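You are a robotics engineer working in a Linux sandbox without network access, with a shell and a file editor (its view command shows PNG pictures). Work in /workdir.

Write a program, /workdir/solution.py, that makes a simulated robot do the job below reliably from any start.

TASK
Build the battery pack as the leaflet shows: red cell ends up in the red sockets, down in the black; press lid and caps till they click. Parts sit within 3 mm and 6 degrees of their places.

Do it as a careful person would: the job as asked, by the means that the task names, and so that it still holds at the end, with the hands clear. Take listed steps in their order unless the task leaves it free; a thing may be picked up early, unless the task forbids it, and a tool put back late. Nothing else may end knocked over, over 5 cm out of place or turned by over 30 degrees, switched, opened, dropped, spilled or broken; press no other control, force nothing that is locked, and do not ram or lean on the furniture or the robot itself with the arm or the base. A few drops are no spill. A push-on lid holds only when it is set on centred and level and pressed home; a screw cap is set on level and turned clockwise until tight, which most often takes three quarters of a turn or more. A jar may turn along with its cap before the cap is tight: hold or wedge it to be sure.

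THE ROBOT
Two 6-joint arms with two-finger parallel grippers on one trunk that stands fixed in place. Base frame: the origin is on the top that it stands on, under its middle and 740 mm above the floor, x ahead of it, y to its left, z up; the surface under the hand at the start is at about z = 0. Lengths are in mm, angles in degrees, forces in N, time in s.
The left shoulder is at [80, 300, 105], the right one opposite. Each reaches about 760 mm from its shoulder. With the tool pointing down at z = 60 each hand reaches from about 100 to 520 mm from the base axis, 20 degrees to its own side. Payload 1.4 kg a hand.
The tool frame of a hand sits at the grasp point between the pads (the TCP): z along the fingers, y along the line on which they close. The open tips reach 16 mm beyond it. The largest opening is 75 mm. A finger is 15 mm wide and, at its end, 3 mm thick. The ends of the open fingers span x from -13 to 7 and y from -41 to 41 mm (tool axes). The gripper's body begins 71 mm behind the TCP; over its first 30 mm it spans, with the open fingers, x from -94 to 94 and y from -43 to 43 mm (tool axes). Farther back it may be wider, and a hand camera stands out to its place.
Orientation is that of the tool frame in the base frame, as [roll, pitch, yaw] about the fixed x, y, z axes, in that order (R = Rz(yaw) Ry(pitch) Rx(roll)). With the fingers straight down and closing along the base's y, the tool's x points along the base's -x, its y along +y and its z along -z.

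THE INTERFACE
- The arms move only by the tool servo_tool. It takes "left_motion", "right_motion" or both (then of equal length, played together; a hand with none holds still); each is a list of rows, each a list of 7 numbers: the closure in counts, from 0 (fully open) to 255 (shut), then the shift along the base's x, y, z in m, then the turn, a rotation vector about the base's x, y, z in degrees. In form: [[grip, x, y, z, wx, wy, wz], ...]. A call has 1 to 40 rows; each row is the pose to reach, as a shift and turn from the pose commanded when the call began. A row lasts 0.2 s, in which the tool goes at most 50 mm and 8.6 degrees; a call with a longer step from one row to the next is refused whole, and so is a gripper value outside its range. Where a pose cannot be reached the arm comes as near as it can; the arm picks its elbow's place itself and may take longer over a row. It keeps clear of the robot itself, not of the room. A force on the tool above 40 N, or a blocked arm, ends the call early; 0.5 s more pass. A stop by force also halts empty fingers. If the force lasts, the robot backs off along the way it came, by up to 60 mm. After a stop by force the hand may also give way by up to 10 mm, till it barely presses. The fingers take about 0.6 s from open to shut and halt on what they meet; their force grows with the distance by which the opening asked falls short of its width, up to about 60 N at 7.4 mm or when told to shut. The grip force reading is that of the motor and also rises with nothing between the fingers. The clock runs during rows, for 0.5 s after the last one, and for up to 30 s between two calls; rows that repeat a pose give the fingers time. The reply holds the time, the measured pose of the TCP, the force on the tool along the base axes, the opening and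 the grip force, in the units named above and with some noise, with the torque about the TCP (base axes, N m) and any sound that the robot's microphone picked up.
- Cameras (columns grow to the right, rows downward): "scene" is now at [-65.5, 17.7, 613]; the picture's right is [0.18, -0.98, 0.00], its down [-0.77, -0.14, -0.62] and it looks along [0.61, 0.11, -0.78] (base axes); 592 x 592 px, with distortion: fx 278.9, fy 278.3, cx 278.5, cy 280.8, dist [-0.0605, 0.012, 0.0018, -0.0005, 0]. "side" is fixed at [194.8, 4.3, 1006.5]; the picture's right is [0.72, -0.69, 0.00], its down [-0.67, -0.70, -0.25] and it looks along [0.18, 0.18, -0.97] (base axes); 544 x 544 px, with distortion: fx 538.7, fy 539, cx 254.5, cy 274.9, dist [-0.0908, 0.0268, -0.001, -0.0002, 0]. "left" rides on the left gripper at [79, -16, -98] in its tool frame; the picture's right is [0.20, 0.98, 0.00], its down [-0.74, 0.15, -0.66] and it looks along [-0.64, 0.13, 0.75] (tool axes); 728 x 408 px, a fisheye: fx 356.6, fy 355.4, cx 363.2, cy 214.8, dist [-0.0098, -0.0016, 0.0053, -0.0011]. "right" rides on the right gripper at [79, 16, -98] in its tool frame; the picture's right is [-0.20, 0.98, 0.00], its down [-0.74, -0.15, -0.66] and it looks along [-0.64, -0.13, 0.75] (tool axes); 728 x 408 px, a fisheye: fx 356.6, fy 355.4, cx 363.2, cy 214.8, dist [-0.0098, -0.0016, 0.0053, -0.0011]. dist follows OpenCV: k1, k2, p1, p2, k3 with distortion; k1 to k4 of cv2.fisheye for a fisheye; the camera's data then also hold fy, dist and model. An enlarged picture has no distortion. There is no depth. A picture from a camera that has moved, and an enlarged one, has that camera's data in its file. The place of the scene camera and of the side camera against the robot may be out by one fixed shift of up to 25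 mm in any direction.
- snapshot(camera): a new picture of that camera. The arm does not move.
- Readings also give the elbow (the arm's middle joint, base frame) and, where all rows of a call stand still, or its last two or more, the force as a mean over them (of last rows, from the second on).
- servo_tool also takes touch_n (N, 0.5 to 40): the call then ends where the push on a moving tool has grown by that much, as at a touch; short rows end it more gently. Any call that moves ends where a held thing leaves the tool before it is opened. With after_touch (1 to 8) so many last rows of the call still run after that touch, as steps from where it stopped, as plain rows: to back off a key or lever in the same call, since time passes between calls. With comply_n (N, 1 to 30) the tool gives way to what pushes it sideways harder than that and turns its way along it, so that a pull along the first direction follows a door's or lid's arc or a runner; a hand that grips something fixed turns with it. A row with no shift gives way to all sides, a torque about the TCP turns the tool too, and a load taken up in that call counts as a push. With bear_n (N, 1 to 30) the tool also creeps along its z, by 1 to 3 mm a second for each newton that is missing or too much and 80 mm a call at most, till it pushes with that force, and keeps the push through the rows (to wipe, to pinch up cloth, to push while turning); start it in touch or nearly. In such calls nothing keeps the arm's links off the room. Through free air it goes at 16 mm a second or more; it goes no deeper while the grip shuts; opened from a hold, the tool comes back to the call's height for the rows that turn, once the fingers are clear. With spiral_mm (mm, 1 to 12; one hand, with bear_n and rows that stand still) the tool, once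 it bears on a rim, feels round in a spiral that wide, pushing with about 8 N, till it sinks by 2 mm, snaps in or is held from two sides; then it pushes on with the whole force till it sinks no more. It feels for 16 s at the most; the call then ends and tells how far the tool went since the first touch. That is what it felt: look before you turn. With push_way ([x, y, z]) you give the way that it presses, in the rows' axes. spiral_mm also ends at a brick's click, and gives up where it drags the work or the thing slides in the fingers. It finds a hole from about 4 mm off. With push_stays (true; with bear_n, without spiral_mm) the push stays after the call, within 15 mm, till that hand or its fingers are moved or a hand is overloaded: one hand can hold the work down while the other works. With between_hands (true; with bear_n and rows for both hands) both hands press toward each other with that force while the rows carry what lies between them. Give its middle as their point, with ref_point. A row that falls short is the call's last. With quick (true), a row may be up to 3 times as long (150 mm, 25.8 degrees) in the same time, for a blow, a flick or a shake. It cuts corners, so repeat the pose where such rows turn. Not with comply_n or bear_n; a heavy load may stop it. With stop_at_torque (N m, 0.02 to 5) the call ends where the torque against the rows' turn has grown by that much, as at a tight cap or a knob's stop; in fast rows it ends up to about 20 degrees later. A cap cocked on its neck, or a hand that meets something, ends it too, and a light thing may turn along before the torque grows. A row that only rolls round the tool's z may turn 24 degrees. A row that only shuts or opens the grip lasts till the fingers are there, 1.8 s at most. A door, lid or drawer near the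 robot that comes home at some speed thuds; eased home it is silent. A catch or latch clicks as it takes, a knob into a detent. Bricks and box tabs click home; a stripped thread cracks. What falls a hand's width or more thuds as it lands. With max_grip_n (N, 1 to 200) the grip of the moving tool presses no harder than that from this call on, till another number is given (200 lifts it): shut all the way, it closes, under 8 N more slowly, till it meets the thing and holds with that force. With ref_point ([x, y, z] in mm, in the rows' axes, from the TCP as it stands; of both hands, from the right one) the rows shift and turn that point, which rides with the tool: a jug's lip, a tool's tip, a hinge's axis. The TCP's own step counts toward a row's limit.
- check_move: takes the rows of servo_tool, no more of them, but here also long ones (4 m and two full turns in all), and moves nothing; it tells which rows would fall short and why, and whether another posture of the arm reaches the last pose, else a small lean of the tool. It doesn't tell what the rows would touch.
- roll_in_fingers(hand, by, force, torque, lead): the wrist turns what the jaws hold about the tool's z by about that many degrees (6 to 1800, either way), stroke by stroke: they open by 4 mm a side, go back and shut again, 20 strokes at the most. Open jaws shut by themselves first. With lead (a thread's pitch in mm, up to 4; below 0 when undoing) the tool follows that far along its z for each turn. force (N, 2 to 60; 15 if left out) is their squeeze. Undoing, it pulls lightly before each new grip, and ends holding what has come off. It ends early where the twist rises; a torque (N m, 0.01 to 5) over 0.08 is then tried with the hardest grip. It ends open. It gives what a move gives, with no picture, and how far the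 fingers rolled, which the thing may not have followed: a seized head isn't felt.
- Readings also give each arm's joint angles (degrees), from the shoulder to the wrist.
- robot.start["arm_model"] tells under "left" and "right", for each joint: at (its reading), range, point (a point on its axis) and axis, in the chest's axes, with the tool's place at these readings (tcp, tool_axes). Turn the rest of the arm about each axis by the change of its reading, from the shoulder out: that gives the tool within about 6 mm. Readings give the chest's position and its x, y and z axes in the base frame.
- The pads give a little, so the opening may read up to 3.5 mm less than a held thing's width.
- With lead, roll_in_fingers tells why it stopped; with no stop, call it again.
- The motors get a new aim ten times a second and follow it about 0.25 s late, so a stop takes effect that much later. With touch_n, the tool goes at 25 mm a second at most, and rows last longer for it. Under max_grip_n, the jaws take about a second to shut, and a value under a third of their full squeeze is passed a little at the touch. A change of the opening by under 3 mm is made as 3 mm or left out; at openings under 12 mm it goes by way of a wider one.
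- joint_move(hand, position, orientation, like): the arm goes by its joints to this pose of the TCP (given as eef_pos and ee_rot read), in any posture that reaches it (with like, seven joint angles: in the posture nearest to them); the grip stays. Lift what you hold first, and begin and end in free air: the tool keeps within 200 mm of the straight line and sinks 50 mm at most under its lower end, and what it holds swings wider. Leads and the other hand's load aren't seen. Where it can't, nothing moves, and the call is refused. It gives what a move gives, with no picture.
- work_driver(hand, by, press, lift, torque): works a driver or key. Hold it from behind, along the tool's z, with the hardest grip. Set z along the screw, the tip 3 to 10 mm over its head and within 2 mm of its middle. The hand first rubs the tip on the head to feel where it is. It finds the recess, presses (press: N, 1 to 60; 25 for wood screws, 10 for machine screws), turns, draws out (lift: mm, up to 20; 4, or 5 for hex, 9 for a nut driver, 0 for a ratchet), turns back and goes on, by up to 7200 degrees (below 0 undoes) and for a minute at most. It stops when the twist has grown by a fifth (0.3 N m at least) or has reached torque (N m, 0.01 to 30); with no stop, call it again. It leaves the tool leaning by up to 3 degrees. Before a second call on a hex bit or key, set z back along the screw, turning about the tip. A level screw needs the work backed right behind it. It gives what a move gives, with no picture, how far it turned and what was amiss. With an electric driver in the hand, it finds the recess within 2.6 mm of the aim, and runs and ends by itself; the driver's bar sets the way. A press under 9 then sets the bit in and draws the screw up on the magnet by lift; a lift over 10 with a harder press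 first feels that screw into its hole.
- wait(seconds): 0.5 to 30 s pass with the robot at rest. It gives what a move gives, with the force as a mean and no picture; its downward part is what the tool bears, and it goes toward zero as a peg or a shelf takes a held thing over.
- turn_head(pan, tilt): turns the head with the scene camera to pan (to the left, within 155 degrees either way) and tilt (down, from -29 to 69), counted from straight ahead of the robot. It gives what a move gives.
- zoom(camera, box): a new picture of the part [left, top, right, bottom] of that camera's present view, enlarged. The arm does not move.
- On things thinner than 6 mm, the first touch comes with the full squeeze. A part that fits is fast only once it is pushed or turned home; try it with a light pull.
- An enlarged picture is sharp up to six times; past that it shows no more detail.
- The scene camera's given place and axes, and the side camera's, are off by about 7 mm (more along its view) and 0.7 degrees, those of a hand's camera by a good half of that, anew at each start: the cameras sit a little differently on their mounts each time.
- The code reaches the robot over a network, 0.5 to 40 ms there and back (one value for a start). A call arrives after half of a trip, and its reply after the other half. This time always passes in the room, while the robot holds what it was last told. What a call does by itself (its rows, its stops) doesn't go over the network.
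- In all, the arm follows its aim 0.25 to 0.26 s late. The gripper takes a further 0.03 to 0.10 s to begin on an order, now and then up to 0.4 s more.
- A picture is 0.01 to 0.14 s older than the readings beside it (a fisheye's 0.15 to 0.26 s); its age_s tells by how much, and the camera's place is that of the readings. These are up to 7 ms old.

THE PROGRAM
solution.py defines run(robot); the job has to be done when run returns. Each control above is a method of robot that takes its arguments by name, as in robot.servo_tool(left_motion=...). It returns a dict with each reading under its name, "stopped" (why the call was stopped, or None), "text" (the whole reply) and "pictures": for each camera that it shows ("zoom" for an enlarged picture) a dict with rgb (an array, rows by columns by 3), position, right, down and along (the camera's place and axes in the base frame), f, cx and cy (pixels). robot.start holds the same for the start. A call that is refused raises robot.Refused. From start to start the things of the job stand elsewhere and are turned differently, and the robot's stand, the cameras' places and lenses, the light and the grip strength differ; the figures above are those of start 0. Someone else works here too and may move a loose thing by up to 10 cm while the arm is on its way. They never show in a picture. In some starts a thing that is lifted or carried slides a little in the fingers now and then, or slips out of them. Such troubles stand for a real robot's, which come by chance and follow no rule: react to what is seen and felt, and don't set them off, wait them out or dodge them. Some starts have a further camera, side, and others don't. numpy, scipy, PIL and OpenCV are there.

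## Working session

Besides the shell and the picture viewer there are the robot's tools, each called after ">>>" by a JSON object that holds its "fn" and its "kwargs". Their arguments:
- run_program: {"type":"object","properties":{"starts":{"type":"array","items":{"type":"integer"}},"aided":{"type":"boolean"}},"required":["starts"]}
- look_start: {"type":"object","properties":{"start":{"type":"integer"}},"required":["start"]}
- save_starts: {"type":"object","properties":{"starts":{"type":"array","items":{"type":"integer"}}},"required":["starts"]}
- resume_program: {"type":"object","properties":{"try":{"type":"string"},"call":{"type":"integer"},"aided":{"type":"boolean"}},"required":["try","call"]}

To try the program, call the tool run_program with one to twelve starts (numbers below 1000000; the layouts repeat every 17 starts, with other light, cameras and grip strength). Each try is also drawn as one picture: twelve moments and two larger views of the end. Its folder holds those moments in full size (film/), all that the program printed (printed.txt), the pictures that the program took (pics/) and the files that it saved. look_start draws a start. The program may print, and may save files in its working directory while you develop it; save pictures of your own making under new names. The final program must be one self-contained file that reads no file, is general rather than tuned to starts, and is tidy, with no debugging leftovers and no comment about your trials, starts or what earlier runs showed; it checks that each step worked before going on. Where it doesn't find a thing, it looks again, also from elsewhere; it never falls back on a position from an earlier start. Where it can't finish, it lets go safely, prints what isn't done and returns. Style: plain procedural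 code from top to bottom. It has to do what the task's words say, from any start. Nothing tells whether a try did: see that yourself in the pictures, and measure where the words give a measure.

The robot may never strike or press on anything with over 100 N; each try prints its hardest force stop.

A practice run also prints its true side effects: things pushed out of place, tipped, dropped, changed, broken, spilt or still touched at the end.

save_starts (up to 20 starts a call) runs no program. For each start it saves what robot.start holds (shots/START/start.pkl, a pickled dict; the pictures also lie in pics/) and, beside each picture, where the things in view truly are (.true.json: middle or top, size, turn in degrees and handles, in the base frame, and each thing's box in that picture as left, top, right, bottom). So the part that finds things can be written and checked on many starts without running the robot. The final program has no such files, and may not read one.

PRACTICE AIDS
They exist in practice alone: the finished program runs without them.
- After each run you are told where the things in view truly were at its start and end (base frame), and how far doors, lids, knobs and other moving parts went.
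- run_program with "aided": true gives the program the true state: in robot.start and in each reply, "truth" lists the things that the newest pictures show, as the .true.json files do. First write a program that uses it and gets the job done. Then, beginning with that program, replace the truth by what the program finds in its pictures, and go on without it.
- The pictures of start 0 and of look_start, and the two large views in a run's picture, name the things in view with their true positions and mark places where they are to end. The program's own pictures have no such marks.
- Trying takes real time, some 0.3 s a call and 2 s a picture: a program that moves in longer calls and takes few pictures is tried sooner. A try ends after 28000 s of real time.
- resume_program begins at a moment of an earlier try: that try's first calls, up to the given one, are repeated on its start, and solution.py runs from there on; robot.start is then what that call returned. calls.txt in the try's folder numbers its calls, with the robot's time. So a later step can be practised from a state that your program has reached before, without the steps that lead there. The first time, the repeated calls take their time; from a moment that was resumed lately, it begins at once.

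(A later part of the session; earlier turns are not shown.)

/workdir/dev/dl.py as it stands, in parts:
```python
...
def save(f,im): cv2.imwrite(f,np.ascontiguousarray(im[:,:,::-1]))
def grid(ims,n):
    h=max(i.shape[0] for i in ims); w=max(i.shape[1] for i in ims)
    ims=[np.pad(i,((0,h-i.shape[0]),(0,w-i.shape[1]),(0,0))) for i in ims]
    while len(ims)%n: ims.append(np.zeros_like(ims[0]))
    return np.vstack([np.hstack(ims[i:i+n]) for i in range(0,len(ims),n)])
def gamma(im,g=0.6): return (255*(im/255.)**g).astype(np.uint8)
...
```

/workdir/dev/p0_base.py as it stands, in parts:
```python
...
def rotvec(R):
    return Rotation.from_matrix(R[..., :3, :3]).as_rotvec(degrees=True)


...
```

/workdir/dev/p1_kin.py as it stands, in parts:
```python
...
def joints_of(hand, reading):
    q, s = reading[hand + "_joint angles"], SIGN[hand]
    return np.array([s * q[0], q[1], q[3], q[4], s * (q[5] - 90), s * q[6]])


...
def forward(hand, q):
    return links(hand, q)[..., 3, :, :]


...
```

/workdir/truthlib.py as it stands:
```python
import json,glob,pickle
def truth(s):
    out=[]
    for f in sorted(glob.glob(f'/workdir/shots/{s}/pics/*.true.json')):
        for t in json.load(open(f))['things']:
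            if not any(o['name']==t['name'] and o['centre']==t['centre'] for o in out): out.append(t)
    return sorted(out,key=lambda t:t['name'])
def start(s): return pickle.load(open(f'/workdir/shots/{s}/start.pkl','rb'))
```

>>> {"fn": "run_program", "kwargs": {"starts": [2,3,4,5,6,7,8,9], "aided": true}}

```text
start 2: the program ran to its end; ended at 1 s after 23 calls; force stops 0; side effects: none; picture: runs/010_start2/film.png
truly, at the start (base frame, mm): cell holder middle [357.0, 261.0, 48.0], turned 41.0 degrees; pack cell middle [687.0, 512.0, 33.0], turned -96.0 degrees; pack cell middle [511.0, 342.0, 33.0], turned -5.0 degrees; pack cell middle [421.0, 450.0, 33.0], turned 39.0 degrees; pack cell middle [341.0, 445.0, 33.0], turned 5.0 degrees; pack cell middle [763.0, 368.0, 38.0], turned -137.0 degrees; pack cell middle [709.0, 372.0, 38.0], turned -137.0 degrees; pack cell middle [683.0, 348.0, 38.0], turned -137.0 degrees; pack cell middle [684.0, 294.0, 38.0], turned -137.0 degrees; contact bridge middle [614.0, 212.0, 12.0], turned -65.0 degrees; contact bridge middle [383.0, 162.0, 12.0], turned -38.0 degrees; contact bridge middle [316.0, -134.0, 12.0], turned 95.0 degrees; contact bridge middle [208.0, 102.0, 12.0], turned 22.0 degrees; balancer board middle [494.0, 165.0, 7.0], turned -52.0 degrees; pack lid middle [231.0, 336.0, 5.0], turned 32.0 degrees; red terminal cap middle [249.0, -61.0, 9.0], turned 76.0 degrees
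truly, at the end (base frame, mm): cell holder middle [357.0, 261.0, 48.0], turned 41.0 degrees; pack cell middle [687.0, 512.0, 33.0], turned -96.0 degrees; pack cell middle [511.0, 342.0, 33.0], turned -5.0 degrees; pack cell middle [421.0, 450.0, 33.0], turned 39.0 degrees; pack cell middle [341.0, 445.0, 33.0], turned 5.0 degrees; pack cell middle [763.0, 368.0, 38.0], turned -137.0 degrees; pack cell middle [709.0, 372.0, 38.0], turned -137.0 degrees; pack cell middle [683.0, 348.0, 38.0], turned -137.0 degrees; pack cell middle [684.0, 294.0, 38.0], turned -137.0 degrees; contact bridge middle [614.0, 212.0, 12.0], turned -65.0 degrees; contact bridge middle [383.0, 162.0, 12.0], turned -38.0 degrees; contact bridge middle [316.0, -134.0, 12.0], turned 95.0 degrees; contact bridge middle [208.0, 102.0, 12.0], turned 22.0 degrees; balancer board middle [494.0, 165.0, 7.0], turned -52.0 degrees; pack lid middle [231.0, 336.0, 5.0], turned 32.0 degrees; red terminal cap middle [249.0, -61.0, 9.0], turned 76.0 degrees

start 3: the program ran to its end; ended at 1 s after 23 calls; force stops 0; side effects: none; picture: runs/010_start3/film.png
truly, at the start (base frame, mm): cell holder middle [385.0, 186.0, 48.0], turned -136.0 degrees; pack cell middle [405.0, 324.0, 33.0], turned -53.0 degrees; pack cell middle [620.0, 501.0, 33.0], turned 8.0 degrees; pack cell middle [512.0, 113.0, 33.0], turned 64.0 degrees; pack cell middle [523.0, 449.0, 33.0], turned -93.0 degrees; pack cell middle [672.0, 330.0, 38.0], turned -165.0 degrees; pack cell middle [626.0, 359.0, 38.0], turned -165.0 degrees; pack cell middle [592.0, 349.0, 38.0], turned -165.0 degrees; pack cell middle [567.0, 301.0, 38.0], turned -165.0 degrees; contact bridge middle [253.0, -45.0,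 12.0], turned 132.0 degrees; contact bridge middle [118.0, 85.0, 12.0], turned -126.0 degrees; contact bridge middle [290.0, -170.0, 12.0], turned -139.0 degrees; contact bridge middle [129.0, -129.0, 12.0], turned -100.0 degrees; balancer board middle [446.0, 84.0, 7.0], turned -95.0 degrees; pack lid middle [271.0, 213.0, 5.0], turned 40.0 degrees; red terminal cap middle [270.0, 353.0, 9.0], turned -148.0 degrees
truly, at the end (base frame, mm): cell holder middle [385.0, 186.0, 48.0], turned -136.0 degrees; pack cell middle [405.0, 324.0, 33.0], turned -53.0 degrees; pack cell middle [620.0, 501.0, 33.0], turned 8.0 degrees; pack cell middle [512.0, 113.0, 33.0], turned 64.0 degrees; pack cell middle [523.0, 449.0, 33.0], turned -93.0 degrees; pack cell middle [672.0, 330.0, 38.0], turned -165.0 degrees; pack cell middle [626.0, 359.0, 38.0], turned -165.0 degrees; pack cell middle [592.0, 349.0, 38.0], turned -165.0 degrees; pack cell middle [567.0, 301.0, 38.0], turned -165.0 degrees; contact bridge middle [253.0, -45.0, 12.0], turned 132.0 degrees; contact bridge middle [118.0, 85.0, 12.0], turned -126.0 degrees; contact bridge middle [290.0, -170.0, 12.0], turned -139.0 degrees; contact bridge middle [129.0, -129.0, 12.0], turned -100.0 degrees; balancer board middle [446.0, 84.0, 7.0], turned -95.0 degrees; pack lid middle [271.0, 213.0, 5.0], turned 40.0 degrees; red terminal cap middle [270.0, 353.0, 9.0], turned -148.0 degrees

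start 4: the program ran to its end; ended at 0 s after 23 calls; force stops 0; side effects: none; picture: runs/010_start4/film.png
truly, at the start (base frame, mm): cell holder middle [410.0, 221.0, 48.0], turned 89.0 degrees; pack cell middle [512.0, 356.0, 33.0], turned 83.0 degrees; pack cell middle [197.0, 575.0, 33.0], turned 67.0 degrees; pack cell middle [403.0, 593.0, 33.0], turned 1.0 degrees; pack cell middle [294.0, 533.0, 33.0], turned 109.0 degrees; pack cell middle [367.0, 514.0, 38.0], turned -84.0 degrees; pack cell middle [331.0, 474.0, 38.0], turned -84.0 degrees; pack cell middle [335.0, 438.0, 38.0], turned -84.0 degrees; pack cell middle [379.0, 406.0, 38.0], turned -84.0 degrees; contact bridge middle [240.0, -143.0, 12.0], turned -155.0 degrees; contact bridge middle [309.0, 141.0, 12.0], turned -42.0 degrees; contact bridge middle [524.0, 127.0, 12.0], turned 151.0 degrees; contact bridge middle [212.0, 32.0, 12.0], turned -37.0 degrees; balancer board middle [227.0, 138.0, 9.0], turned 70.0 degrees; pack lid middle [197.0, 255.0, 5.0], turned -70.0 degrees; red terminal cap middle [518.0, 37.0, 9.0], turned 116.0 degrees
truly, at the end (base frame, mm): cell holder middle [410.0, 221.0, 48.0], turned 89.0 degrees; pack cell middle [512.0, 356.0, 33.0], turned 83.0 degrees; pack cell middle [197.0, 575.0, 33.0], turned 67.0 degrees; pack cell middle [403.0, 593.0, 33.0], turned 1.0 degrees; pack cell middle [294.0, 533.0, 33.0], turned 109.0 degrees; pack cell middle [367.0, 514.0, 38.0], turned -84.0 degrees; pack cell middle [331.0, 474.0, 38.0], turned -84.0 degrees; pack cell middle [335.0, 438.0, 38.0], turned -84.0 degrees; pack cell middle [379.0, 406.0, 38.0], turned -84.0 degrees; contact bridge middle [240.0, -143.0, 12.0], turned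 -155.0 degrees; contact bridge middle [309.0, 141.0, 12.0], turned -42.0 degrees; contact bridge middle [524.0, 127.0, 12.0], turned 151.0 degrees; contact bridge middle [212.0, 32.0, 12.0], turned -37.0 degrees; balancer board middle [227.0, 138.0, 9.0], turned 70.0 degrees; pack lid middle [197.0, 255.0, 5.0], turned -70.0 degrees; red terminal cap middle [518.0, 37.0, 9.0], turned 116.0 degrees

start 5: the program ran to its end; ended at 1 s after 23 calls; force stops 0; side effects: none; picture: runs/010_start5/film.png
truly, at the start (base frame, mm): cell holder middle [428.0, 239.0, 48.0], turned 36.0 degrees; pack cell middle [516.0, 444.0, 33.0], turned -62.0 degrees; pack cell middle [425.0, 374.0, 33.0], turned 90.0 degrees; pack cell middle [572.0, 497.0, 33.0], turned 22.0 degrees; pack cell middle [624.0, 321.0, 33.0], turned 173.0 degrees; pack cell middle [652.0, 443.0, 38.0], turned -135.0 degrees; pack cell middle [598.0, 445.0, 38.0], turned -135.0 degrees; pack cell middle [573.0, 420.0, 38.0], turned -135.0 degrees; pack cell middle [576.0, 366.0, 38.0], turned -135.0 degrees; contact bridge middle [135.0, 176.0, 12.0], turned -108.0 degrees; contact bridge middle [299.0, 452.0, 12.0], turned 125.0 degrees; contact bridge middle [269.0, -105.0, 12.0], turned -119.0 degrees; contact bridge middle [227.0, 191.0, 12.0], turned -125.0 degrees; balancer board middle [68.0, 78.0, 7.0], turned -98.0 degrees; pack lid middle [190.0, 340.0, 5.0], turned -47.0 degrees; red terminal cap middle [198.0, -85.0, 9.0], turned 167.0 degrees
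truly, at the end (base frame, mm): cell holder middle [428.0, 239.0, 48.0], turned 36.0 degrees; pack cell middle [516.0, 444.0, 33.0], turned -62.0 degrees; pack cell middle [425.0, 374.0, 33.0], turned 90.0 degrees; pack cell middle [572.0, 497.0, 33.0], turned 22.0 degrees; pack cell middle [624.0, 321.0, 33.0], turned 173.0 degrees; pack cell middle [652.0, 443.0, 38.0], turned -135.0 degrees; pack cell middle [598.0, 445.0, 38.0], turned -135.0 degrees; pack cell middle [573.0, 420.0, 38.0], turned -135.0 degrees; pack cell middle [576.0, 366.0, 38.0], turned -135.0 degrees; contact bridge middle [135.0, 176.0, 12.0], turned -108.0 degrees; contact bridge middle [299.0, 452.0, 12.0], turned 125.0 degrees; contact bridge middle [269.0, -105.0, 12.0], turned -119.0 degrees; contact bridge middle [227.0, 191.0, 12.0], turned -125.0 degrees; balancer board middle [68.0, 78.0, 7.0], turned -98.0 degrees; pack lid middle [190.0, 340.0, 5.0], turned -47.0 degrees; red terminal cap middle [198.0, -85.0, 9.0], turned 167.0 degrees

start 6: the program ran to its end; ended at 1 s after 23 calls; force stops 0; side effects: none; picture: runs/010_start6/film.png
truly, at the start (base frame, mm): cell holder middle [356.0, 30.0, 48.0], turned 6.0 degrees; pack cell middle [96.0, -146.0, 33.0], turned -139.0 degrees; pack cell middle [366.0, 129.0, 33.0], turned -123.0 degrees; pack cell middle [128.0, 25.0, 33.0], turned -127.0 degrees; pack cell middle [54.0, -69.0, 33.0], turned 107.0 degrees; pack cell middle [69.0, 145.0, 38.0], turned 4.0 degrees; pack cell middle [107.0, 107.0, 38.0], turned 4.0 degrees; pack cell middle [143.0, 109.0, 38.0], turned 4.0 degrees; pack cell middle [177.0, 151.0, 38.0], turned 4.0 degrees; contact bridge middle [417.0, 197.0, 12.0],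 turned 61.0 degrees; contact bridge middle [643.0, 114.0, 12.0], turned 176.0 degrees; contact bridge middle [691.0, 184.0, 12.0], turned -91.0 degrees; contact bridge middle [685.0, -45.0, 12.0], turned -36.0 degrees; balancer board middle [370.0, -122.0, 7.0], turned -58.0 degrees; pack lid middle [380.0, -62.0, 5.0], turned 0.0 degrees; red terminal cap middle [625.0, 11.0, 9.0], turned 23.0 degrees
truly, at the end (base frame, mm): cell holder middle [356.0, 30.0, 48.0], turned 6.0 degrees; pack cell middle [96.0, -146.0, 33.0], turned -139.0 degrees; pack cell middle [366.0, 129.0, 33.0], turned -123.0 degrees; pack cell middle [128.0, 25.0, 33.0], turned -127.0 degrees; pack cell middle [54.0, -69.0, 33.0], turned 107.0 degrees; pack cell middle [69.0, 145.0, 38.0], turned 4.0 degrees; pack cell middle [107.0, 107.0, 38.0], turned 4.0 degrees; pack cell middle [143.0, 109.0, 38.0], turned 4.0 degrees; pack cell middle [177.0, 151.0, 38.0], turned 4.0 degrees; contact bridge middle [417.0, 197.0, 12.0], turned 61.0 degrees; contact bridge middle [643.0, 114.0, 12.0], turned 176.0 degrees; contact bridge middle [691.0, 184.0, 12.0], turned -91.0 degrees; contact bridge middle [685.0, -45.0, 12.0], turned -36.0 degrees; balancer board middle [370.0, -122.0, 7.0], turned -58.0 degrees; pack lid middle [380.0, -62.0, 5.0], turned 0.0 degrees; red terminal cap middle [625.0, 11.0, 9.0], turned 23.0 degrees

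start 7: the program ran to its end; ended at 1 s after 23 calls; force stops 0; side effects: none; picture: runs/010_start7/film.png
truly, at the start (base frame, mm): cell holder middle [450.0, 174.0, 48.0], turned -79.0 degrees; pack cell middle [492.0, 468.0, 33.0], turned 141.0 degrees; pack cell middle [729.0, 259.0, 33.0], turned 74.0 degrees; pack cell middle [569.0, 539.0, 33.0], turned 0.0 degrees; pack cell middle [671.0, 250.0, 33.0], turned -40.0 degrees; pack cell middle [615.0, 359.0, 38.0], turned -157.0 degrees; pack cell middle [566.0, 381.0, 38.0], turned -157.0 degrees; pack cell middle [533.0, 367.0, 38.0], turned -157.0 degrees; pack cell middle [516.0, 316.0, 38.0], turned -157.0 degrees; contact bridge middle [170.0, 175.0, 12.0], turned -113.0 degrees; contact bridge middle [305.0, -85.0, 12.0], turned 147.0 degrees; contact bridge middle [215.0, 55.0, 12.0], turned 90.0 degrees; contact bridge middle [250.0, 295.0, 12.0], turned -41.0 degrees; balancer board middle [283.0, 234.0, 7.0], turned -66.0 degrees; pack lid middle [339.0, 385.0, 5.0], turned 101.0 degrees; red terminal cap middle [94.0, 16.0, 9.0], turned 79.0 degrees
truly, at the end (base frame, mm): cell holder middle [450.0, 174.0, 48.0], turned -79.0 degrees; pack cell middle [492.0, 468.0, 33.0], turned 141.0 degrees; pack cell middle [729.0, 259.0, 33.0], turned 74.0 degrees; pack cell middle [569.0, 539.0, 33.0], turned 0.0 degrees; pack cell middle [671.0, 250.0, 33.0], turned -40.0 degrees; pack cell middle [615.0, 359.0, 38.0], turned -157.0 degrees; pack cell middle [566.0, 381.0, 38.0], turned -157.0 degrees; pack cell middle [533.0, 367.0, 38.0], turned -157.0 degrees; pack cell middle [516.0, 316.0, 38.0], turned -157.0 degrees; contact bridge middle [170.0, 175.0, 12.0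], turned -113.0 degrees; contact bridge middle [305.0, -85.0, 12.0], turned 147.0 degrees; contact bridge middle [215.0, 55.0, 12.0], turned 90.0 degrees; contact bridge middle [250.0, 295.0, 12.0], turned -41.0 degrees; balancer board middle [283.0, 234.0, 7.0], turned -66.0 degrees; pack lid middle [339.0, 385.0, 5.0], turned 101.0 degrees; red terminal cap middle [94.0, 16.0, 9.0], turned 79.0 degrees

start 8: the program ran to its end; ended at 1 s after 23 calls; force stops 0; side effects: none; picture: runs/010_start8/film.png
truly, at the start (base frame, mm): cell holder middle [377.0, 221.0, 48.0], turned -142.0 degrees; pack cell middle [562.0, 189.0, 33.0], turned 59.0 degrees; pack cell middle [654.0, 480.0, 33.0], turned -162.0 degrees; pack cell middle [569.0, 507.0, 33.0], turned -79.0 degrees; pack cell middle [481.0, 204.0, 33.0], turned 81.0 degrees; pack cell middle [587.0, 404.0, 38.0], turned -132.0 degrees; pack cell middle [533.0, 403.0, 38.0], turned -132.0 degrees; pack cell middle [509.0, 377.0, 38.0], turned -132.0 degrees; pack cell middle [515.0, 323.0, 38.0], turned -132.0 degrees; contact bridge middle [244.0, 111.0, 12.0], turned -154.0 degrees; contact bridge middle [2.0, -113.0, 12.0], turned -155.0 degrees; contact bridge middle [352.0, -223.0, 12.0], turned -79.0 degrees; contact bridge middle [270.0, -100.0, 12.0], turned 43.0 degrees; balancer board middle [410.0, 66.0, 7.0], turned -164.0 degrees; pack lid middle [205.0, 305.0, 5.0], turned 49.0 degrees; red terminal cap middle [477.0, 136.0, 9.0], turned -162.0 degrees
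truly, at the end (base frame, mm): cell holder middle [377.0, 221.0, 48.0], turned -142.0 degrees; pack cell middle [562.0, 189.0, 33.0], turned 59.0 degrees; pack cell middle [654.0, 480.0, 33.0], turned -162.0 degrees; pack cell middle [569.0, 507.0, 33.0], turned -79.0 degrees; pack cell middle [481.0, 204.0, 33.0], turned 81.0 degrees; pack cell middle [587.0, 404.0, 38.0], turned -132.0 degrees; pack cell middle [533.0, 403.0, 38.0], turned -132.0 degrees; pack cell middle [509.0, 377.0, 38.0], turned -132.0 degrees; pack cell middle [515.0, 323.0, 38.0], turned -132.0 degrees; contact bridge middle [244.0, 111.0, 12.0], turned -154.0 degrees; contact bridge middle [2.0, -113.0, 12.0], turned -155.0 degrees; contact bridge middle [352.0, -223.0, 12.0], turned -79.0 degrees; contact bridge middle [270.0, -100.0, 12.0], turned 43.0 degrees; balancer board middle [410.0, 66.0, 7.0], turned -164.0 degrees; pack lid middle [205.0, 305.0, 5.0], turned 49.0 degrees; red terminal cap middle [477.0, 136.0, 9.0], turned -162.0 degrees

start 9: the program ran to its end; ended at 1 s after 23 calls; force stops 0; side effects: none; picture: runs/010_start9/film.png
truly, at the start (base frame, mm): cell holder middle [366.0, -242.0, 48.0], turned -45.0 degrees; pack cell middle [173.0, -337.0, 33.0], turned -179.0 degrees; pack cell middle [114.0, -172.0, 33.0], turned 146.0 degrees; pack cell middle [126.0, 33.0, 33.0], turned 89.0 degrees; pack cell middle [365.0, -96.0, 33.0], turned -77.0 degrees; pack cell middle [283.0, 66.0, 38.0], turned -65.0 degrees; pack cell middle [262.0, 17.0, 38.0], turned -65.0 degrees; pack cell middle [278.0, -16.0, 38.0], turned -65.0 degrees; pack cell middle [329.0, -31.0, 38.0], turned -65.0 degrees; contact bridge middle [644.0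, -387.0, 12.0], turned 83.0 degrees; contact bridge middle [484.0, -392.0, 12.0], turned 160.0 degrees; contact bridge middle [429.0, -115.0, 12.0], turned -47.0 degrees; contact bridge middle [571.0, -622.0, 12.0], turned 4.0 degrees; balancer board middle [274.0, -308.0, 7.0], turned -31.0 degrees; pack lid middle [293.0, -489.0, 5.0], turned -162.0 degrees; red terminal cap middle [687.0, -493.0, 9.0], turned 82.0 degrees
truly, at the end (base frame, mm): cell holder middle [366.0, -242.0, 48.0], turned -45.0 degrees; pack cell middle [173.0, -337.0, 33.0], turned -179.0 degrees; pack cell middle [114.0, -172.0, 33.0], turned 146.0 degrees; pack cell middle [126.0, 33.0, 33.0], turned 89.0 degrees; pack cell middle [365.0, -96.0, 33.0], turned -77.0 degrees; pack cell middle [283.0, 66.0, 38.0], turned -65.0 degrees; pack cell middle [262.0, 17.0, 38.0], turned -65.0 degrees; pack cell middle [278.0, -16.0, 38.0], turned -65.0 degrees; pack cell middle [329.0, -31.0, 38.0], turned -65.0 degrees; contact bridge middle [644.0, -387.0, 12.0], turned 83.0 degrees; contact bridge middle [484.0, -392.0, 12.0], turned 160.0 degrees; contact bridge middle [429.0, -115.0, 12.0], turned -47.0 degrees; contact bridge middle [571.0, -622.0, 12.0], turned 4.0 degrees; balancer board middle [274.0, -308.0, 7.0], turned -31.0 degrees; pack lid middle [293.0, -489.0, 5.0], turned -162.0 degrees; red terminal cap middle [687.0, -493.0, 9.0], turned 82.0 degrees
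```

>>> {"fn": "run_program", "kwargs": {"starts": [10,11,12,13,14,15,16], "aided": true}}

```text
start 10: the program ran to its end; ended at 1 s after 23 calls; force stops 0; side effects: none; picture: runs/011_start10/film.png
truly, at the start (base frame, mm): cell holder middle [409.0, 51.0, 48.0], turned 135.0 degrees; pack cell middle [262.0, 285.0, 33.0], turned -26.0 degrees; pack cell middle [252.0, 360.0, 33.0], turned -7.0 degrees; pack cell middle [313.0, 409.0, 33.0], turned 113.0 degrees; pack cell middle [486.0, 242.0, 33.0], turned 57.0 degrees; pack cell middle [398.0, 324.0, 38.0], turned -90.0 degrees; pack cell middle [358.0, 288.0, 38.0], turned -90.0 degrees; pack cell middle [358.0, 252.0, 38.0], turned -90.0 degrees; pack cell middle [398.0, 216.0, 38.0], turned -90.0 degrees; contact bridge middle [374.0, -331.0, 12.0], turned 131.0 degrees; contact bridge middle [225.0, -150.0, 12.0], turned -172.0 degrees; contact bridge middle [400.0, -438.0, 12.0], turned 141.0 degrees; contact bridge middle [335.0, -118.0, 12.0], turned 127.0 degrees; balancer board middle [345.0, -235.0, 7.0], turned -26.0 degrees; pack lid middle [154.0, 41.0, 5.0], turned -109.0 degrees; red terminal cap middle [255.0, 44.0, 9.0], turned 91.0 degrees
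truly, at the end (base frame, mm): cell holder middle [409.0, 51.0, 48.0], turned 135.0 degrees; pack cell middle [262.0, 285.0, 33.0], turned -26.0 degrees; pack cell middle [252.0, 360.0, 33.0], turned -7.0 degrees; pack cell middle [313.0, 409.0, 33.0], turned 113.0 degrees; pack cell middle [486.0, 242.0, 33.0], turned 57.0 degrees; pack cell middle [398.0, 324.0, 38.0], turned -90.0 degrees; pack cell middle [358.0, 288.0, 38.0], turned -90.0 degrees; pack cell middle [358.0, 252.0, 38.0], turned -90.0 degrees; pack cell middle [398.0, 216.0, 38.0], turned -90.0 degrees; contact bridge middle [374.0, -331.0, 12.0], turned 131.0 degrees; contact bridge middle [225.0, -150.0, 12.0], turned -172.0 degrees; contact bridge middle [400.0, -438.0, 12.0], turned 141.0 degrees; contact bridge middle [335.0, -118.0, 12.0], turned 127.0 degrees; balancer board middle [345.0, -235.0, 7.0], turned -26.0 degrees; pack lid middle [154.0, 41.0, 5.0], turned -109.0 degrees; red terminal cap middle [255.0, 44.0, 9.0], turned 91.0 degrees

start 11: the program ran to its end; ended at 1 s after 23 calls; force stops 0; side effects: none; picture: runs/011_start11/film.png
truly, at the start (base frame, mm): cell holder middle [387.0, -267.0, 48.0], turned -46.0 degrees; pack cell middle [192.0, -382.0, 33.0], turned -9.0 degrees; pack cell middle [466.0, -226.0, 33.0], turned 140.0 degrees; pack cell middle [178.0, -204.0, 33.0], turned -1.0 degrees; pack cell middle [264.0, 13.0, 33.0], turned -69.0 degrees; pack cell middle [185.0, 8.0, 38.0], turned -55.0 degrees; pack cell middle [173.0, -45.0, 38.0], turned -55.0 degrees; pack cell middle [194.0, -74.0, 38.0], turned -55.0 degrees; pack cell middle [248.0, -80.0, 38.0], turned -55.0 degrees; contact bridge middle [560.0, -631.0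, 12.0], turned -166.0 degrees; contact bridge middle [517.0, -391.0, 12.0], turned 103.0 degrees; contact bridge middle [452.0, -481.0, 12.0], turned -159.0 degrees; contact bridge middle [704.0, -480.0, 12.0], turned -88.0 degrees; balancer board middle [638.0, -376.0, 7.0], turned -65.0 degrees; pack lid middle [261.0, -320.0, 5.0], turned -45.0 degrees; red terminal cap middle [480.0, -164.0, 9.0], turned 36.0 degrees
truly, at the end (base frame, mm): cell holder middle [387.0, -267.0, 48.0], turned -46.0 degrees; pack cell middle [192.0, -382.0, 33.0], turned -9.0 degrees; pack cell middle [466.0, -226.0, 33.0], turned 140.0 degrees; pack cell middle [178.0, -204.0, 33.0], turned -1.0 degrees; pack cell middle [264.0, 13.0, 33.0], turned -69.0 degrees; pack cell middle [185.0, 8.0, 38.0], turned -55.0 degrees; pack cell middle [173.0, -45.0, 38.0], turned -55.0 degrees; pack cell middle [194.0, -74.0, 38.0], turned -55.0 degrees; pack cell middle [248.0, -80.0, 38.0], turned -55.0 degrees; contact bridge middle [560.0, -631.0, 12.0], turned -166.0 degrees; contact bridge middle [517.0, -391.0, 12.0], turned 103.0 degrees; contact bridge middle [452.0, -481.0, 12.0], turned -159.0 degrees; contact bridge middle [704.0, -480.0, 12.0], turned -88.0 degrees; balancer board middle [638.0, -376.0, 7.0], turned -65.0 degrees; pack lid middle [261.0, -320.0, 5.0], turned -45.0 degrees; red terminal cap middle [480.0, -164.0, 9.0], turned 36.0 degrees

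start 12: the program ran to its end; ended at 1 s after 23 calls; force stops 0; side effects: none; picture: runs/011_start12/film.png
truly, at the start (base frame, mm): cell holder middle [380.0, 38.0, 48.0], turned 0.0 degrees; pack cell middle [300.0, -147.0, 33.0], turned -124.0 degrees; pack cell middle [171.0, -49.0, 33.0], turned -156.0 degrees; pack cell middle [382.0, 192.0, 33.0], turned 84.0 degrees; pack cell middle [312.0, -92.0, 33.0], turned -180.0 degrees; pack cell middle [85.0, 98.0, 38.0], turned 23.0 degrees; pack cell middle [134.0, 75.0, 38.0], turned 23.0 degrees; pack cell middle [167.0, 89.0, 38.0], turned 23.0 degrees; pack cell middle [184.0, 140.0, 38.0], turned 23.0 degrees; contact bridge middle [762.0, 102.0, 12.0], turned -45.0 degrees; contact bridge middle [628.0, -45.0, 12.0], turned -161.0 degrees; contact bridge middle [442.0, 153.0, 12.0], turned -48.0 degrees; contact bridge middle [500.0, -177.0, 12.0], turned -64.0 degrees; balancer board middle [689.0, 183.0, 7.0], turned -14.0 degrees; pack lid middle [443.0, -70.0, 5.0], turned -7.0 degrees; red terminal cap middle [625.0, 67.0, 9.0], turned 162.0 degrees
truly, at the end (base frame, mm): cell holder middle [380.0, 38.0, 48.0], turned 0.0 degrees; pack cell middle [300.0, -147.0, 33.0], turned -124.0 degrees; pack cell middle [171.0, -49.0, 33.0], turned -156.0 degrees; pack cell middle [382.0, 192.0, 33.0], turned 84.0 degrees; pack cell middle [312.0, -92.0, 33.0], turned -180.0 degrees; pack cell middle [85.0, 98.0, 38.0], turned 23.0 degrees; pack cell middle [134.0, 75.0, 38.0], turned 23.0 degrees; pack cell middle [167.0, 89.0, 38.0], turned 23.0 degrees; pack cell middle [184.0, 140.0, 38.0], turned 23.0 degrees; contact bridge middle [762.0, 102.0, 12.0], turned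 -45.0 degrees; contact bridge middle [628.0, -45.0, 12.0], turned -161.0 degrees; contact bridge middle [442.0, 153.0, 12.0], turned -48.0 degrees; contact bridge middle [500.0, -177.0, 12.0], turned -64.0 degrees; balancer board middle [689.0, 183.0, 7.0], turned -14.0 degrees; pack lid middle [443.0, -70.0, 5.0], turned -7.0 degrees; red terminal cap middle [625.0, 67.0, 9.0], turned 162.0 degrees

start 13: the program ran to its end; ended at 1 s after 23 calls; force stops 0; side effects: none; picture: runs/011_start13/film.png
truly, at the start (base frame, mm): cell holder middle [361.0, -234.0, 48.0], turned -44.0 degrees; pack cell middle [254.0, -111.0, 33.0], turned 8.0 degrees; pack cell middle [267.0, -254.0, 33.0], turned 74.0 degrees; pack cell middle [165.0, -95.0, 33.0], turned 10.0 degrees; pack cell middle [217.0, -56.0, 33.0], turned -3.0 degrees; pack cell middle [250.0, 54.0, 38.0], turned -41.0 degrees; pack cell middle [251.0, 0.0, 38.0], turned -41.0 degrees; pack cell middle [278.0, -23.0, 38.0], turned -41.0 degrees; pack cell middle [331.0, -17.0, 38.0], turned -41.0 degrees; contact bridge middle [530.0, -225.0, 12.0], turned 90.0 degrees; contact bridge middle [437.0, -478.0, 12.0], turned -77.0 degrees; contact bridge middle [710.0, -332.0, 12.0], turned 173.0 degrees; contact bridge middle [635.0, -624.0, 12.0], turned -40.0 degrees; balancer board middle [435.0, -116.0, 7.0], turned 57.0 degrees; pack lid middle [243.0, -365.0, 5.0], turned -76.0 degrees; red terminal cap middle [657.0, -539.0, 9.0], turned 21.0 degrees
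truly, at the end (base frame, mm): cell holder middle [361.0, -234.0, 48.0], turned -44.0 degrees; pack cell middle [254.0, -111.0, 33.0], turned 8.0 degrees; pack cell middle [267.0, -254.0, 33.0], turned 74.0 degrees; pack cell middle [165.0, -95.0, 33.0], turned 10.0 degrees; pack cell middle [217.0, -56.0, 33.0], turned -3.0 degrees; pack cell middle [250.0, 54.0, 38.0], turned -41.0 degrees; pack cell middle [251.0, 0.0, 38.0], turned -41.0 degrees; pack cell middle [278.0, -23.0, 38.0], turned -41.0 degrees; pack cell middle [331.0, -17.0, 38.0], turned -41.0 degrees; contact bridge middle [530.0, -225.0, 12.0], turned 90.0 degrees; contact bridge middle [437.0, -478.0, 12.0], turned -77.0 degrees; contact bridge middle [710.0, -332.0, 12.0], turned 173.0 degrees; contact bridge middle [635.0, -624.0, 12.0], turned -40.0 degrees; balancer board middle [435.0, -116.0, 7.0], turned 57.0 degrees; pack lid middle [243.0, -365.0, 5.0], turned -76.0 degrees; red terminal cap middle [657.0, -539.0, 9.0], turned 21.0 degrees

start 14: the program ran to its end; ended at 1 s after 23 calls; force stops 0; side effects: none; picture: runs/011_start14/film.png
truly, at the start (base frame, mm): cell holder middle [388.0, 194.0, 48.0], turned -137.0 degrees; pack cell middle [515.0, 171.0, 33.0], turned -2.0 degrees; pack cell middle [544.0, 442.0, 33.0], turned -26.0 degrees; pack cell middle [452.0, 91.0, 33.0], turned -167.0 degrees; pack cell middle [464.0, 459.0, 33.0], turned -179.0 degrees; pack cell middle [694.0, 356.0, 38.0], turned -122.0 degrees; pack cell middle [641.0, 346.0, 38.0], turned -122.0 degrees; pack cell middle [622.0, 315.0, 38.0], turned -122.0 degrees; pack cell middle [637.0, 264.0, 38.0], turned -122.0 degrees; contact bridge middle [230.0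, -9.0, 12.0], turned -3.0 degrees; contact bridge middle [326.0, -112.0, 12.0], turned -81.0 degrees; contact bridge middle [143.0, 169.0, 12.0], turned -135.0 degrees; contact bridge middle [109.0, -83.0, 12.0], turned 10.0 degrees; balancer board middle [390.0, 27.0, 7.0], turned -73.0 degrees; pack lid middle [251.0, 406.0, 5.0], turned 30.0 degrees; red terminal cap middle [415.0, 114.0, 9.0], turned -84.0 degrees
truly, at the end (base frame, mm): cell holder middle [388.0, 194.0, 48.0], turned -137.0 degrees; pack cell middle [515.0, 171.0, 33.0], turned -2.0 degrees; pack cell middle [544.0, 442.0, 33.0], turned -26.0 degrees; pack cell middle [452.0, 91.0, 33.0], turned -167.0 degrees; pack cell middle [464.0, 459.0, 33.0], turned -179.0 degrees; pack cell middle [694.0, 356.0, 38.0], turned -122.0 degrees; pack cell middle [641.0, 346.0, 38.0], turned -122.0 degrees; pack cell middle [622.0, 315.0, 38.0], turned -122.0 degrees; pack cell middle [637.0, 264.0, 38.0], turned -122.0 degrees; contact bridge middle [230.0, -9.0, 12.0], turned -3.0 degrees; contact bridge middle [326.0, -112.0, 12.0], turned -81.0 degrees; contact bridge middle [143.0, 169.0, 12.0], turned -135.0 degrees; contact bridge middle [109.0, -83.0, 12.0], turned 10.0 degrees; balancer board middle [390.0, 27.0, 7.0], turned -73.0 degrees; pack lid middle [251.0, 406.0, 5.0], turned 30.0 degrees; red terminal cap middle [415.0, 114.0, 9.0], turned -84.0 degrees

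start 15: the program ran to its end; ended at 1 s after 23 calls; force stops 0; side effects: none; picture: runs/011_start15/film.png
truly, at the start (base frame, mm): cell holder middle [279.0, 345.0, 48.0], turned 146.0 degrees; pack cell middle [417.0, 384.0, 33.0], turned 179.0 degrees; pack cell middle [495.0, 500.0, 33.0], turned -35.0 degrees; pack cell middle [452.0, 283.0, 33.0], turned 150.0 degrees; pack cell middle [247.0, 194.0, 33.0], turned -176.0 degrees; pack cell middle [626.0, 431.0, 38.0], turned -141.0 degrees; pack cell middle [573.0, 440.0, 38.0], turned -141.0 degrees; pack cell middle [545.0, 417.0, 38.0], turned -141.0 degrees; pack cell middle [542.0, 363.0, 38.0], turned -141.0 degrees; contact bridge middle [155.0, 235.0, 12.0], turned 10.0 degrees; contact bridge middle [168.0, -52.0, 12.0], turned 108.0 degrees; contact bridge middle [351.0, 95.0, 12.0], turned 20.0 degrees; contact bridge middle [131.0, 31.0, 12.0], turned -95.0 degrees; balancer board middle [418.0, 161.0, 7.0], turned 38.0 degrees; pack lid middle [354.0, 559.0, 5.0], turned -147.0 degrees; red terminal cap middle [360.0, 203.0, 9.0], turned -118.0 degrees
truly, at the end (base frame, mm): cell holder middle [279.0, 345.0, 48.0], turned 146.0 degrees; pack cell middle [417.0, 384.0, 33.0], turned 179.0 degrees; pack cell middle [495.0, 500.0, 33.0], turned -35.0 degrees; pack cell middle [452.0, 283.0, 33.0], turned 150.0 degrees; pack cell middle [247.0, 194.0, 33.0], turned -176.0 degrees; pack cell middle [626.0, 431.0, 38.0], turned -141.0 degrees; pack cell middle [573.0, 440.0, 38.0], turned -141.0 degrees; pack cell middle [545.0, 417.0, 38.0], turned -141.0 degrees; pack cell middle [542.0, 363.0, 38.0], turned -141.0 degrees; contact bridge middle [155.0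, 235.0, 12.0], turned 10.0 degrees; contact bridge middle [168.0, -52.0, 12.0], turned 108.0 degrees; contact bridge middle [351.0, 95.0, 12.0], turned 20.0 degrees; contact bridge middle [131.0, 31.0, 12.0], turned -95.0 degrees; balancer board middle [418.0, 161.0, 7.0], turned 38.0 degrees; pack lid middle [354.0, 559.0, 5.0], turned -147.0 degrees; red terminal cap middle [360.0, 203.0, 9.0], turned -118.0 degrees

start 16: the program ran to its end; ended at 1 s after 23 calls; force stops 0; side effects: none; picture: runs/011_start16/film.png
truly, at the start (base frame, mm): cell holder middle [354.0, 244.0, 48.0], turned -129.0 degrees; pack cell middle [668.0, 263.0, 33.0], turned 137.0 degrees; pack cell middle [492.0, 401.0, 33.0], turned 54.0 degrees; pack cell middle [514.0, 567.0, 33.0], turned -37.0 degrees; pack cell middle [487.0, 330.0, 33.0], turned 86.0 degrees; pack cell middle [630.0, 423.0, 38.0], turned -139.0 degrees; pack cell middle [577.0, 429.0, 38.0], turned -139.0 degrees; pack cell middle [550.0, 406.0, 38.0], turned -139.0 degrees; pack cell middle [549.0, 352.0, 38.0], turned -139.0 degrees; contact bridge middle [105.0, -90.0, 12.0], turned -117.0 degrees; contact bridge middle [432.0, 53.0, 12.0], turned 51.0 degrees; contact bridge middle [484.0, 139.0, 12.0], turned -51.0 degrees; contact bridge middle [246.0, 39.0, 12.0], turned -55.0 degrees; balancer board middle [524.0, 262.0, 7.0], turned 44.0 degrees; pack lid middle [337.0, 423.0, 5.0], turned -151.0 degrees; red terminal cap middle [193.0, 58.0, 9.0], turned -28.0 degrees
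truly, at the end (base frame, mm): cell holder middle [354.0, 244.0, 48.0], turned -129.0 degrees; pack cell middle [668.0, 263.0, 33.0], turned 137.0 degrees; pack cell middle [492.0, 401.0, 33.0], turned 54.0 degrees; pack cell middle [514.0, 567.0, 33.0], turned -37.0 degrees; pack cell middle [487.0, 330.0, 33.0], turned 86.0 degrees; pack cell middle [630.0, 423.0, 38.0], turned -139.0 degrees; pack cell middle [577.0, 429.0, 38.0], turned -139.0 degrees; pack cell middle [550.0, 406.0, 38.0], turned -139.0 degrees; pack cell middle [549.0, 352.0, 38.0], turned -139.0 degrees; contact bridge middle [105.0, -90.0, 12.0], turned -117.0 degrees; contact bridge middle [432.0, 53.0, 12.0], turned 51.0 degrees; contact bridge middle [484.0, 139.0, 12.0], turned -51.0 degrees; contact bridge middle [246.0, 39.0, 12.0], turned -55.0 degrees; balancer board middle [524.0, 262.0, 7.0], turned 44.0 degrees; pack lid middle [337.0, 423.0, 5.0], turned -151.0 degrees; red terminal cap middle [193.0, 58.0, 9.0], turned -28.0 degrees
```

```bash
cd /workdir; cat > solution.py <<'E'
import sys; sys.path.insert(0,'/workdir/dev')
from dl import *
def run(robot):
    out=[]; last=robot.start
    def snap(c):
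        out.append(dict(r=last,cam=c,pic=robot.snapshot(camera=c)['pictures'][c]))
    for pan,tilt in ((0,10),(55,40),(-55,40)):
        last=robot.turn_head(pan=pan,tilt=tilt); snap('scene')
    last=robot.turn_head(pan=0,tilt=55)
    def goq(h,qb):
        nonlocal last
        qa=joints_of(h,last); A=forward(h,qa); n=int(np.abs(qb-qa).max()/3.5)+1
        rows=[]
        for i in range(1,n+1):
            T=forward(h,qa+(qb-qa)*i/n); rows.append([0,*((T[:3,3]-A[:3,3])/1000),*rotvec(T[:3,:3]@A[:3,:3].T)])
        last=robot.servo_tool(**{h+'_motion':[[float(v) for v in r] for r in rows+[rows[-1]]]})
        print(h,qb,joints_of(h,last),last['stopped'])
    goq('right',np.array([0,10,60,60,-70,0.])); snap('right'); 
    goq('right',np.array([0,10,60,60,-70,-110.])); snap('right'); 
    goq('right',np.array([0,10,60,60,-40,-90.])); snap('right'); snap('scene'); snap('side')
    goq('right',np.array([-30,-20,90,70,0,0.])); snap('right'); snap('scene'); snap('side')
    goq('right',np.array([-60,-20,110,70,0,0.])); snap('scene'); snap('side')
    pickle.dump(out,open('log.pkl','wb'))
E
```

```text
(no output)
```

>>> {"fn": "run_program", "kwargs": {"starts": [1]}}

```text
start 1: the program ran to its end; ended at 30 s after 22 calls; force stops 0; side effects: none; picture: runs/012_start1/film.png
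truly, at the start (base frame, mm): cell holder middle [372.0, 58.0, 48.0], turned -30.0 degrees; pack cell middle [216.0, 44.0, 33.0], turned -14.0 degrees; pack cell middle [524.0, 312.0, 33.0], turned 179.0 degrees; pack cell middle [253.0, 267.0, 33.0], turned 33.0 degrees; pack cell middle [202.0, 235.0, 33.0], turned 160.0 degrees; pack cell middle [398.0, 324.0, 38.0], turned -90.0 degrees; pack cell middle [358.0, 288.0, 38.0], turned -90.0 degrees; pack cell middle [358.0, 252.0, 38.0], turned -90.0 degrees; pack cell middle [398.0, 216.0, 38.0], turned -90.0 degrees; contact bridge middle [320.0, -130.0, 12.0], turned 83.0 degrees; contact bridge middle [569.0, -258.0, 12.0], turned 72.0 degrees; contact bridge middle [180.0, -180.0, 12.0], turned 143.0 degrees; contact bridge middle [586.0, -357.0, 12.0], turned 148.0 degrees; balancer board middle [287.0, -381.0, 7.0], turned 10.0 degrees; pack lid middle [113.0, 54.0, 5.0], turned -97.0 degrees; red terminal cap middle [391.0, -340.0, 9.0], turned 97.0 degrees
truly, at the end (base frame, mm): cell holder middle [372.0, 58.0, 48.0], turned -30.0 degrees; pack cell middle [216.0, 44.0, 33.0], turned -14.0 degrees; pack cell middle [524.0, 312.0, 33.0], turned 179.0 degrees; pack cell middle [253.0, 267.0, 33.0], turned 33.0 degrees; pack cell middle [202.0, 235.0, 33.0], turned 160.0 degrees; pack cell middle [398.0, 324.0, 38.0], turned -90.0 degrees; pack cell middle [358.0, 288.0, 38.0], turned -90.0 degrees; pack cell middle [358.0, 252.0, 38.0], turned -90.0 degrees; pack cell middle [398.0, 216.0, 38.0], turned -90.0 degrees; contact bridge middle [320.0, -130.0, 12.0], turned 83.0 degrees; contact bridge middle [569.0, -258.0, 12.0], turned 72.0 degrees; contact bridge middle [180.0, -180.0, 12.0],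 turned 143.0 degrees; contact bridge middle [586.0, -357.0, 12.0], turned 148.0 degrees; balancer board middle [287.0, -381.0, 7.0], turned 10.0 degrees; pack lid middle [113.0, 54.0, 5.0], turned -97.0 degrees; red terminal cap middle [391.0, -340.0, 9.0], turned 97.0 degrees
right [  0.  10.  60.  60. -70.   0.] [ -0.1  10.2  59.7  60.6 -69.8   0. ] None
right [   0.   10.   60.   60.  -70. -110.] [   0.1   10.5   59.2   60.8  -70.  -110.5] None
right [  0.  10.  60.  60. -40. -90.] [  0.   10.   59.7  60.3 -40.  -90.6] None
right [-30. -20.  90.  70.   0.   0.] [-30.  -20.   90.   69.8  -0.1  -0.1] None
right [-60. -20. 110.  70.   0.   0.] [-60.3 -20.2 110.3  70.   -0.1   0.1] None
```

```bash
cd /workdir/dev; cat > /tmp/a.py <<'E'
import sys; sys.path.insert(0,'/workdir/dev')
from dl import *
L=pickle.load(open('/workdir/runs/012_start1/log.pkl','rb'))
save('/tmp/a.png',grid([gamma(L[i]['pic']['rgb'],0.8) for i in (0,1,2,3,4,5)],3))
E
python /tmp/a.py
```

```text
(no output)
```

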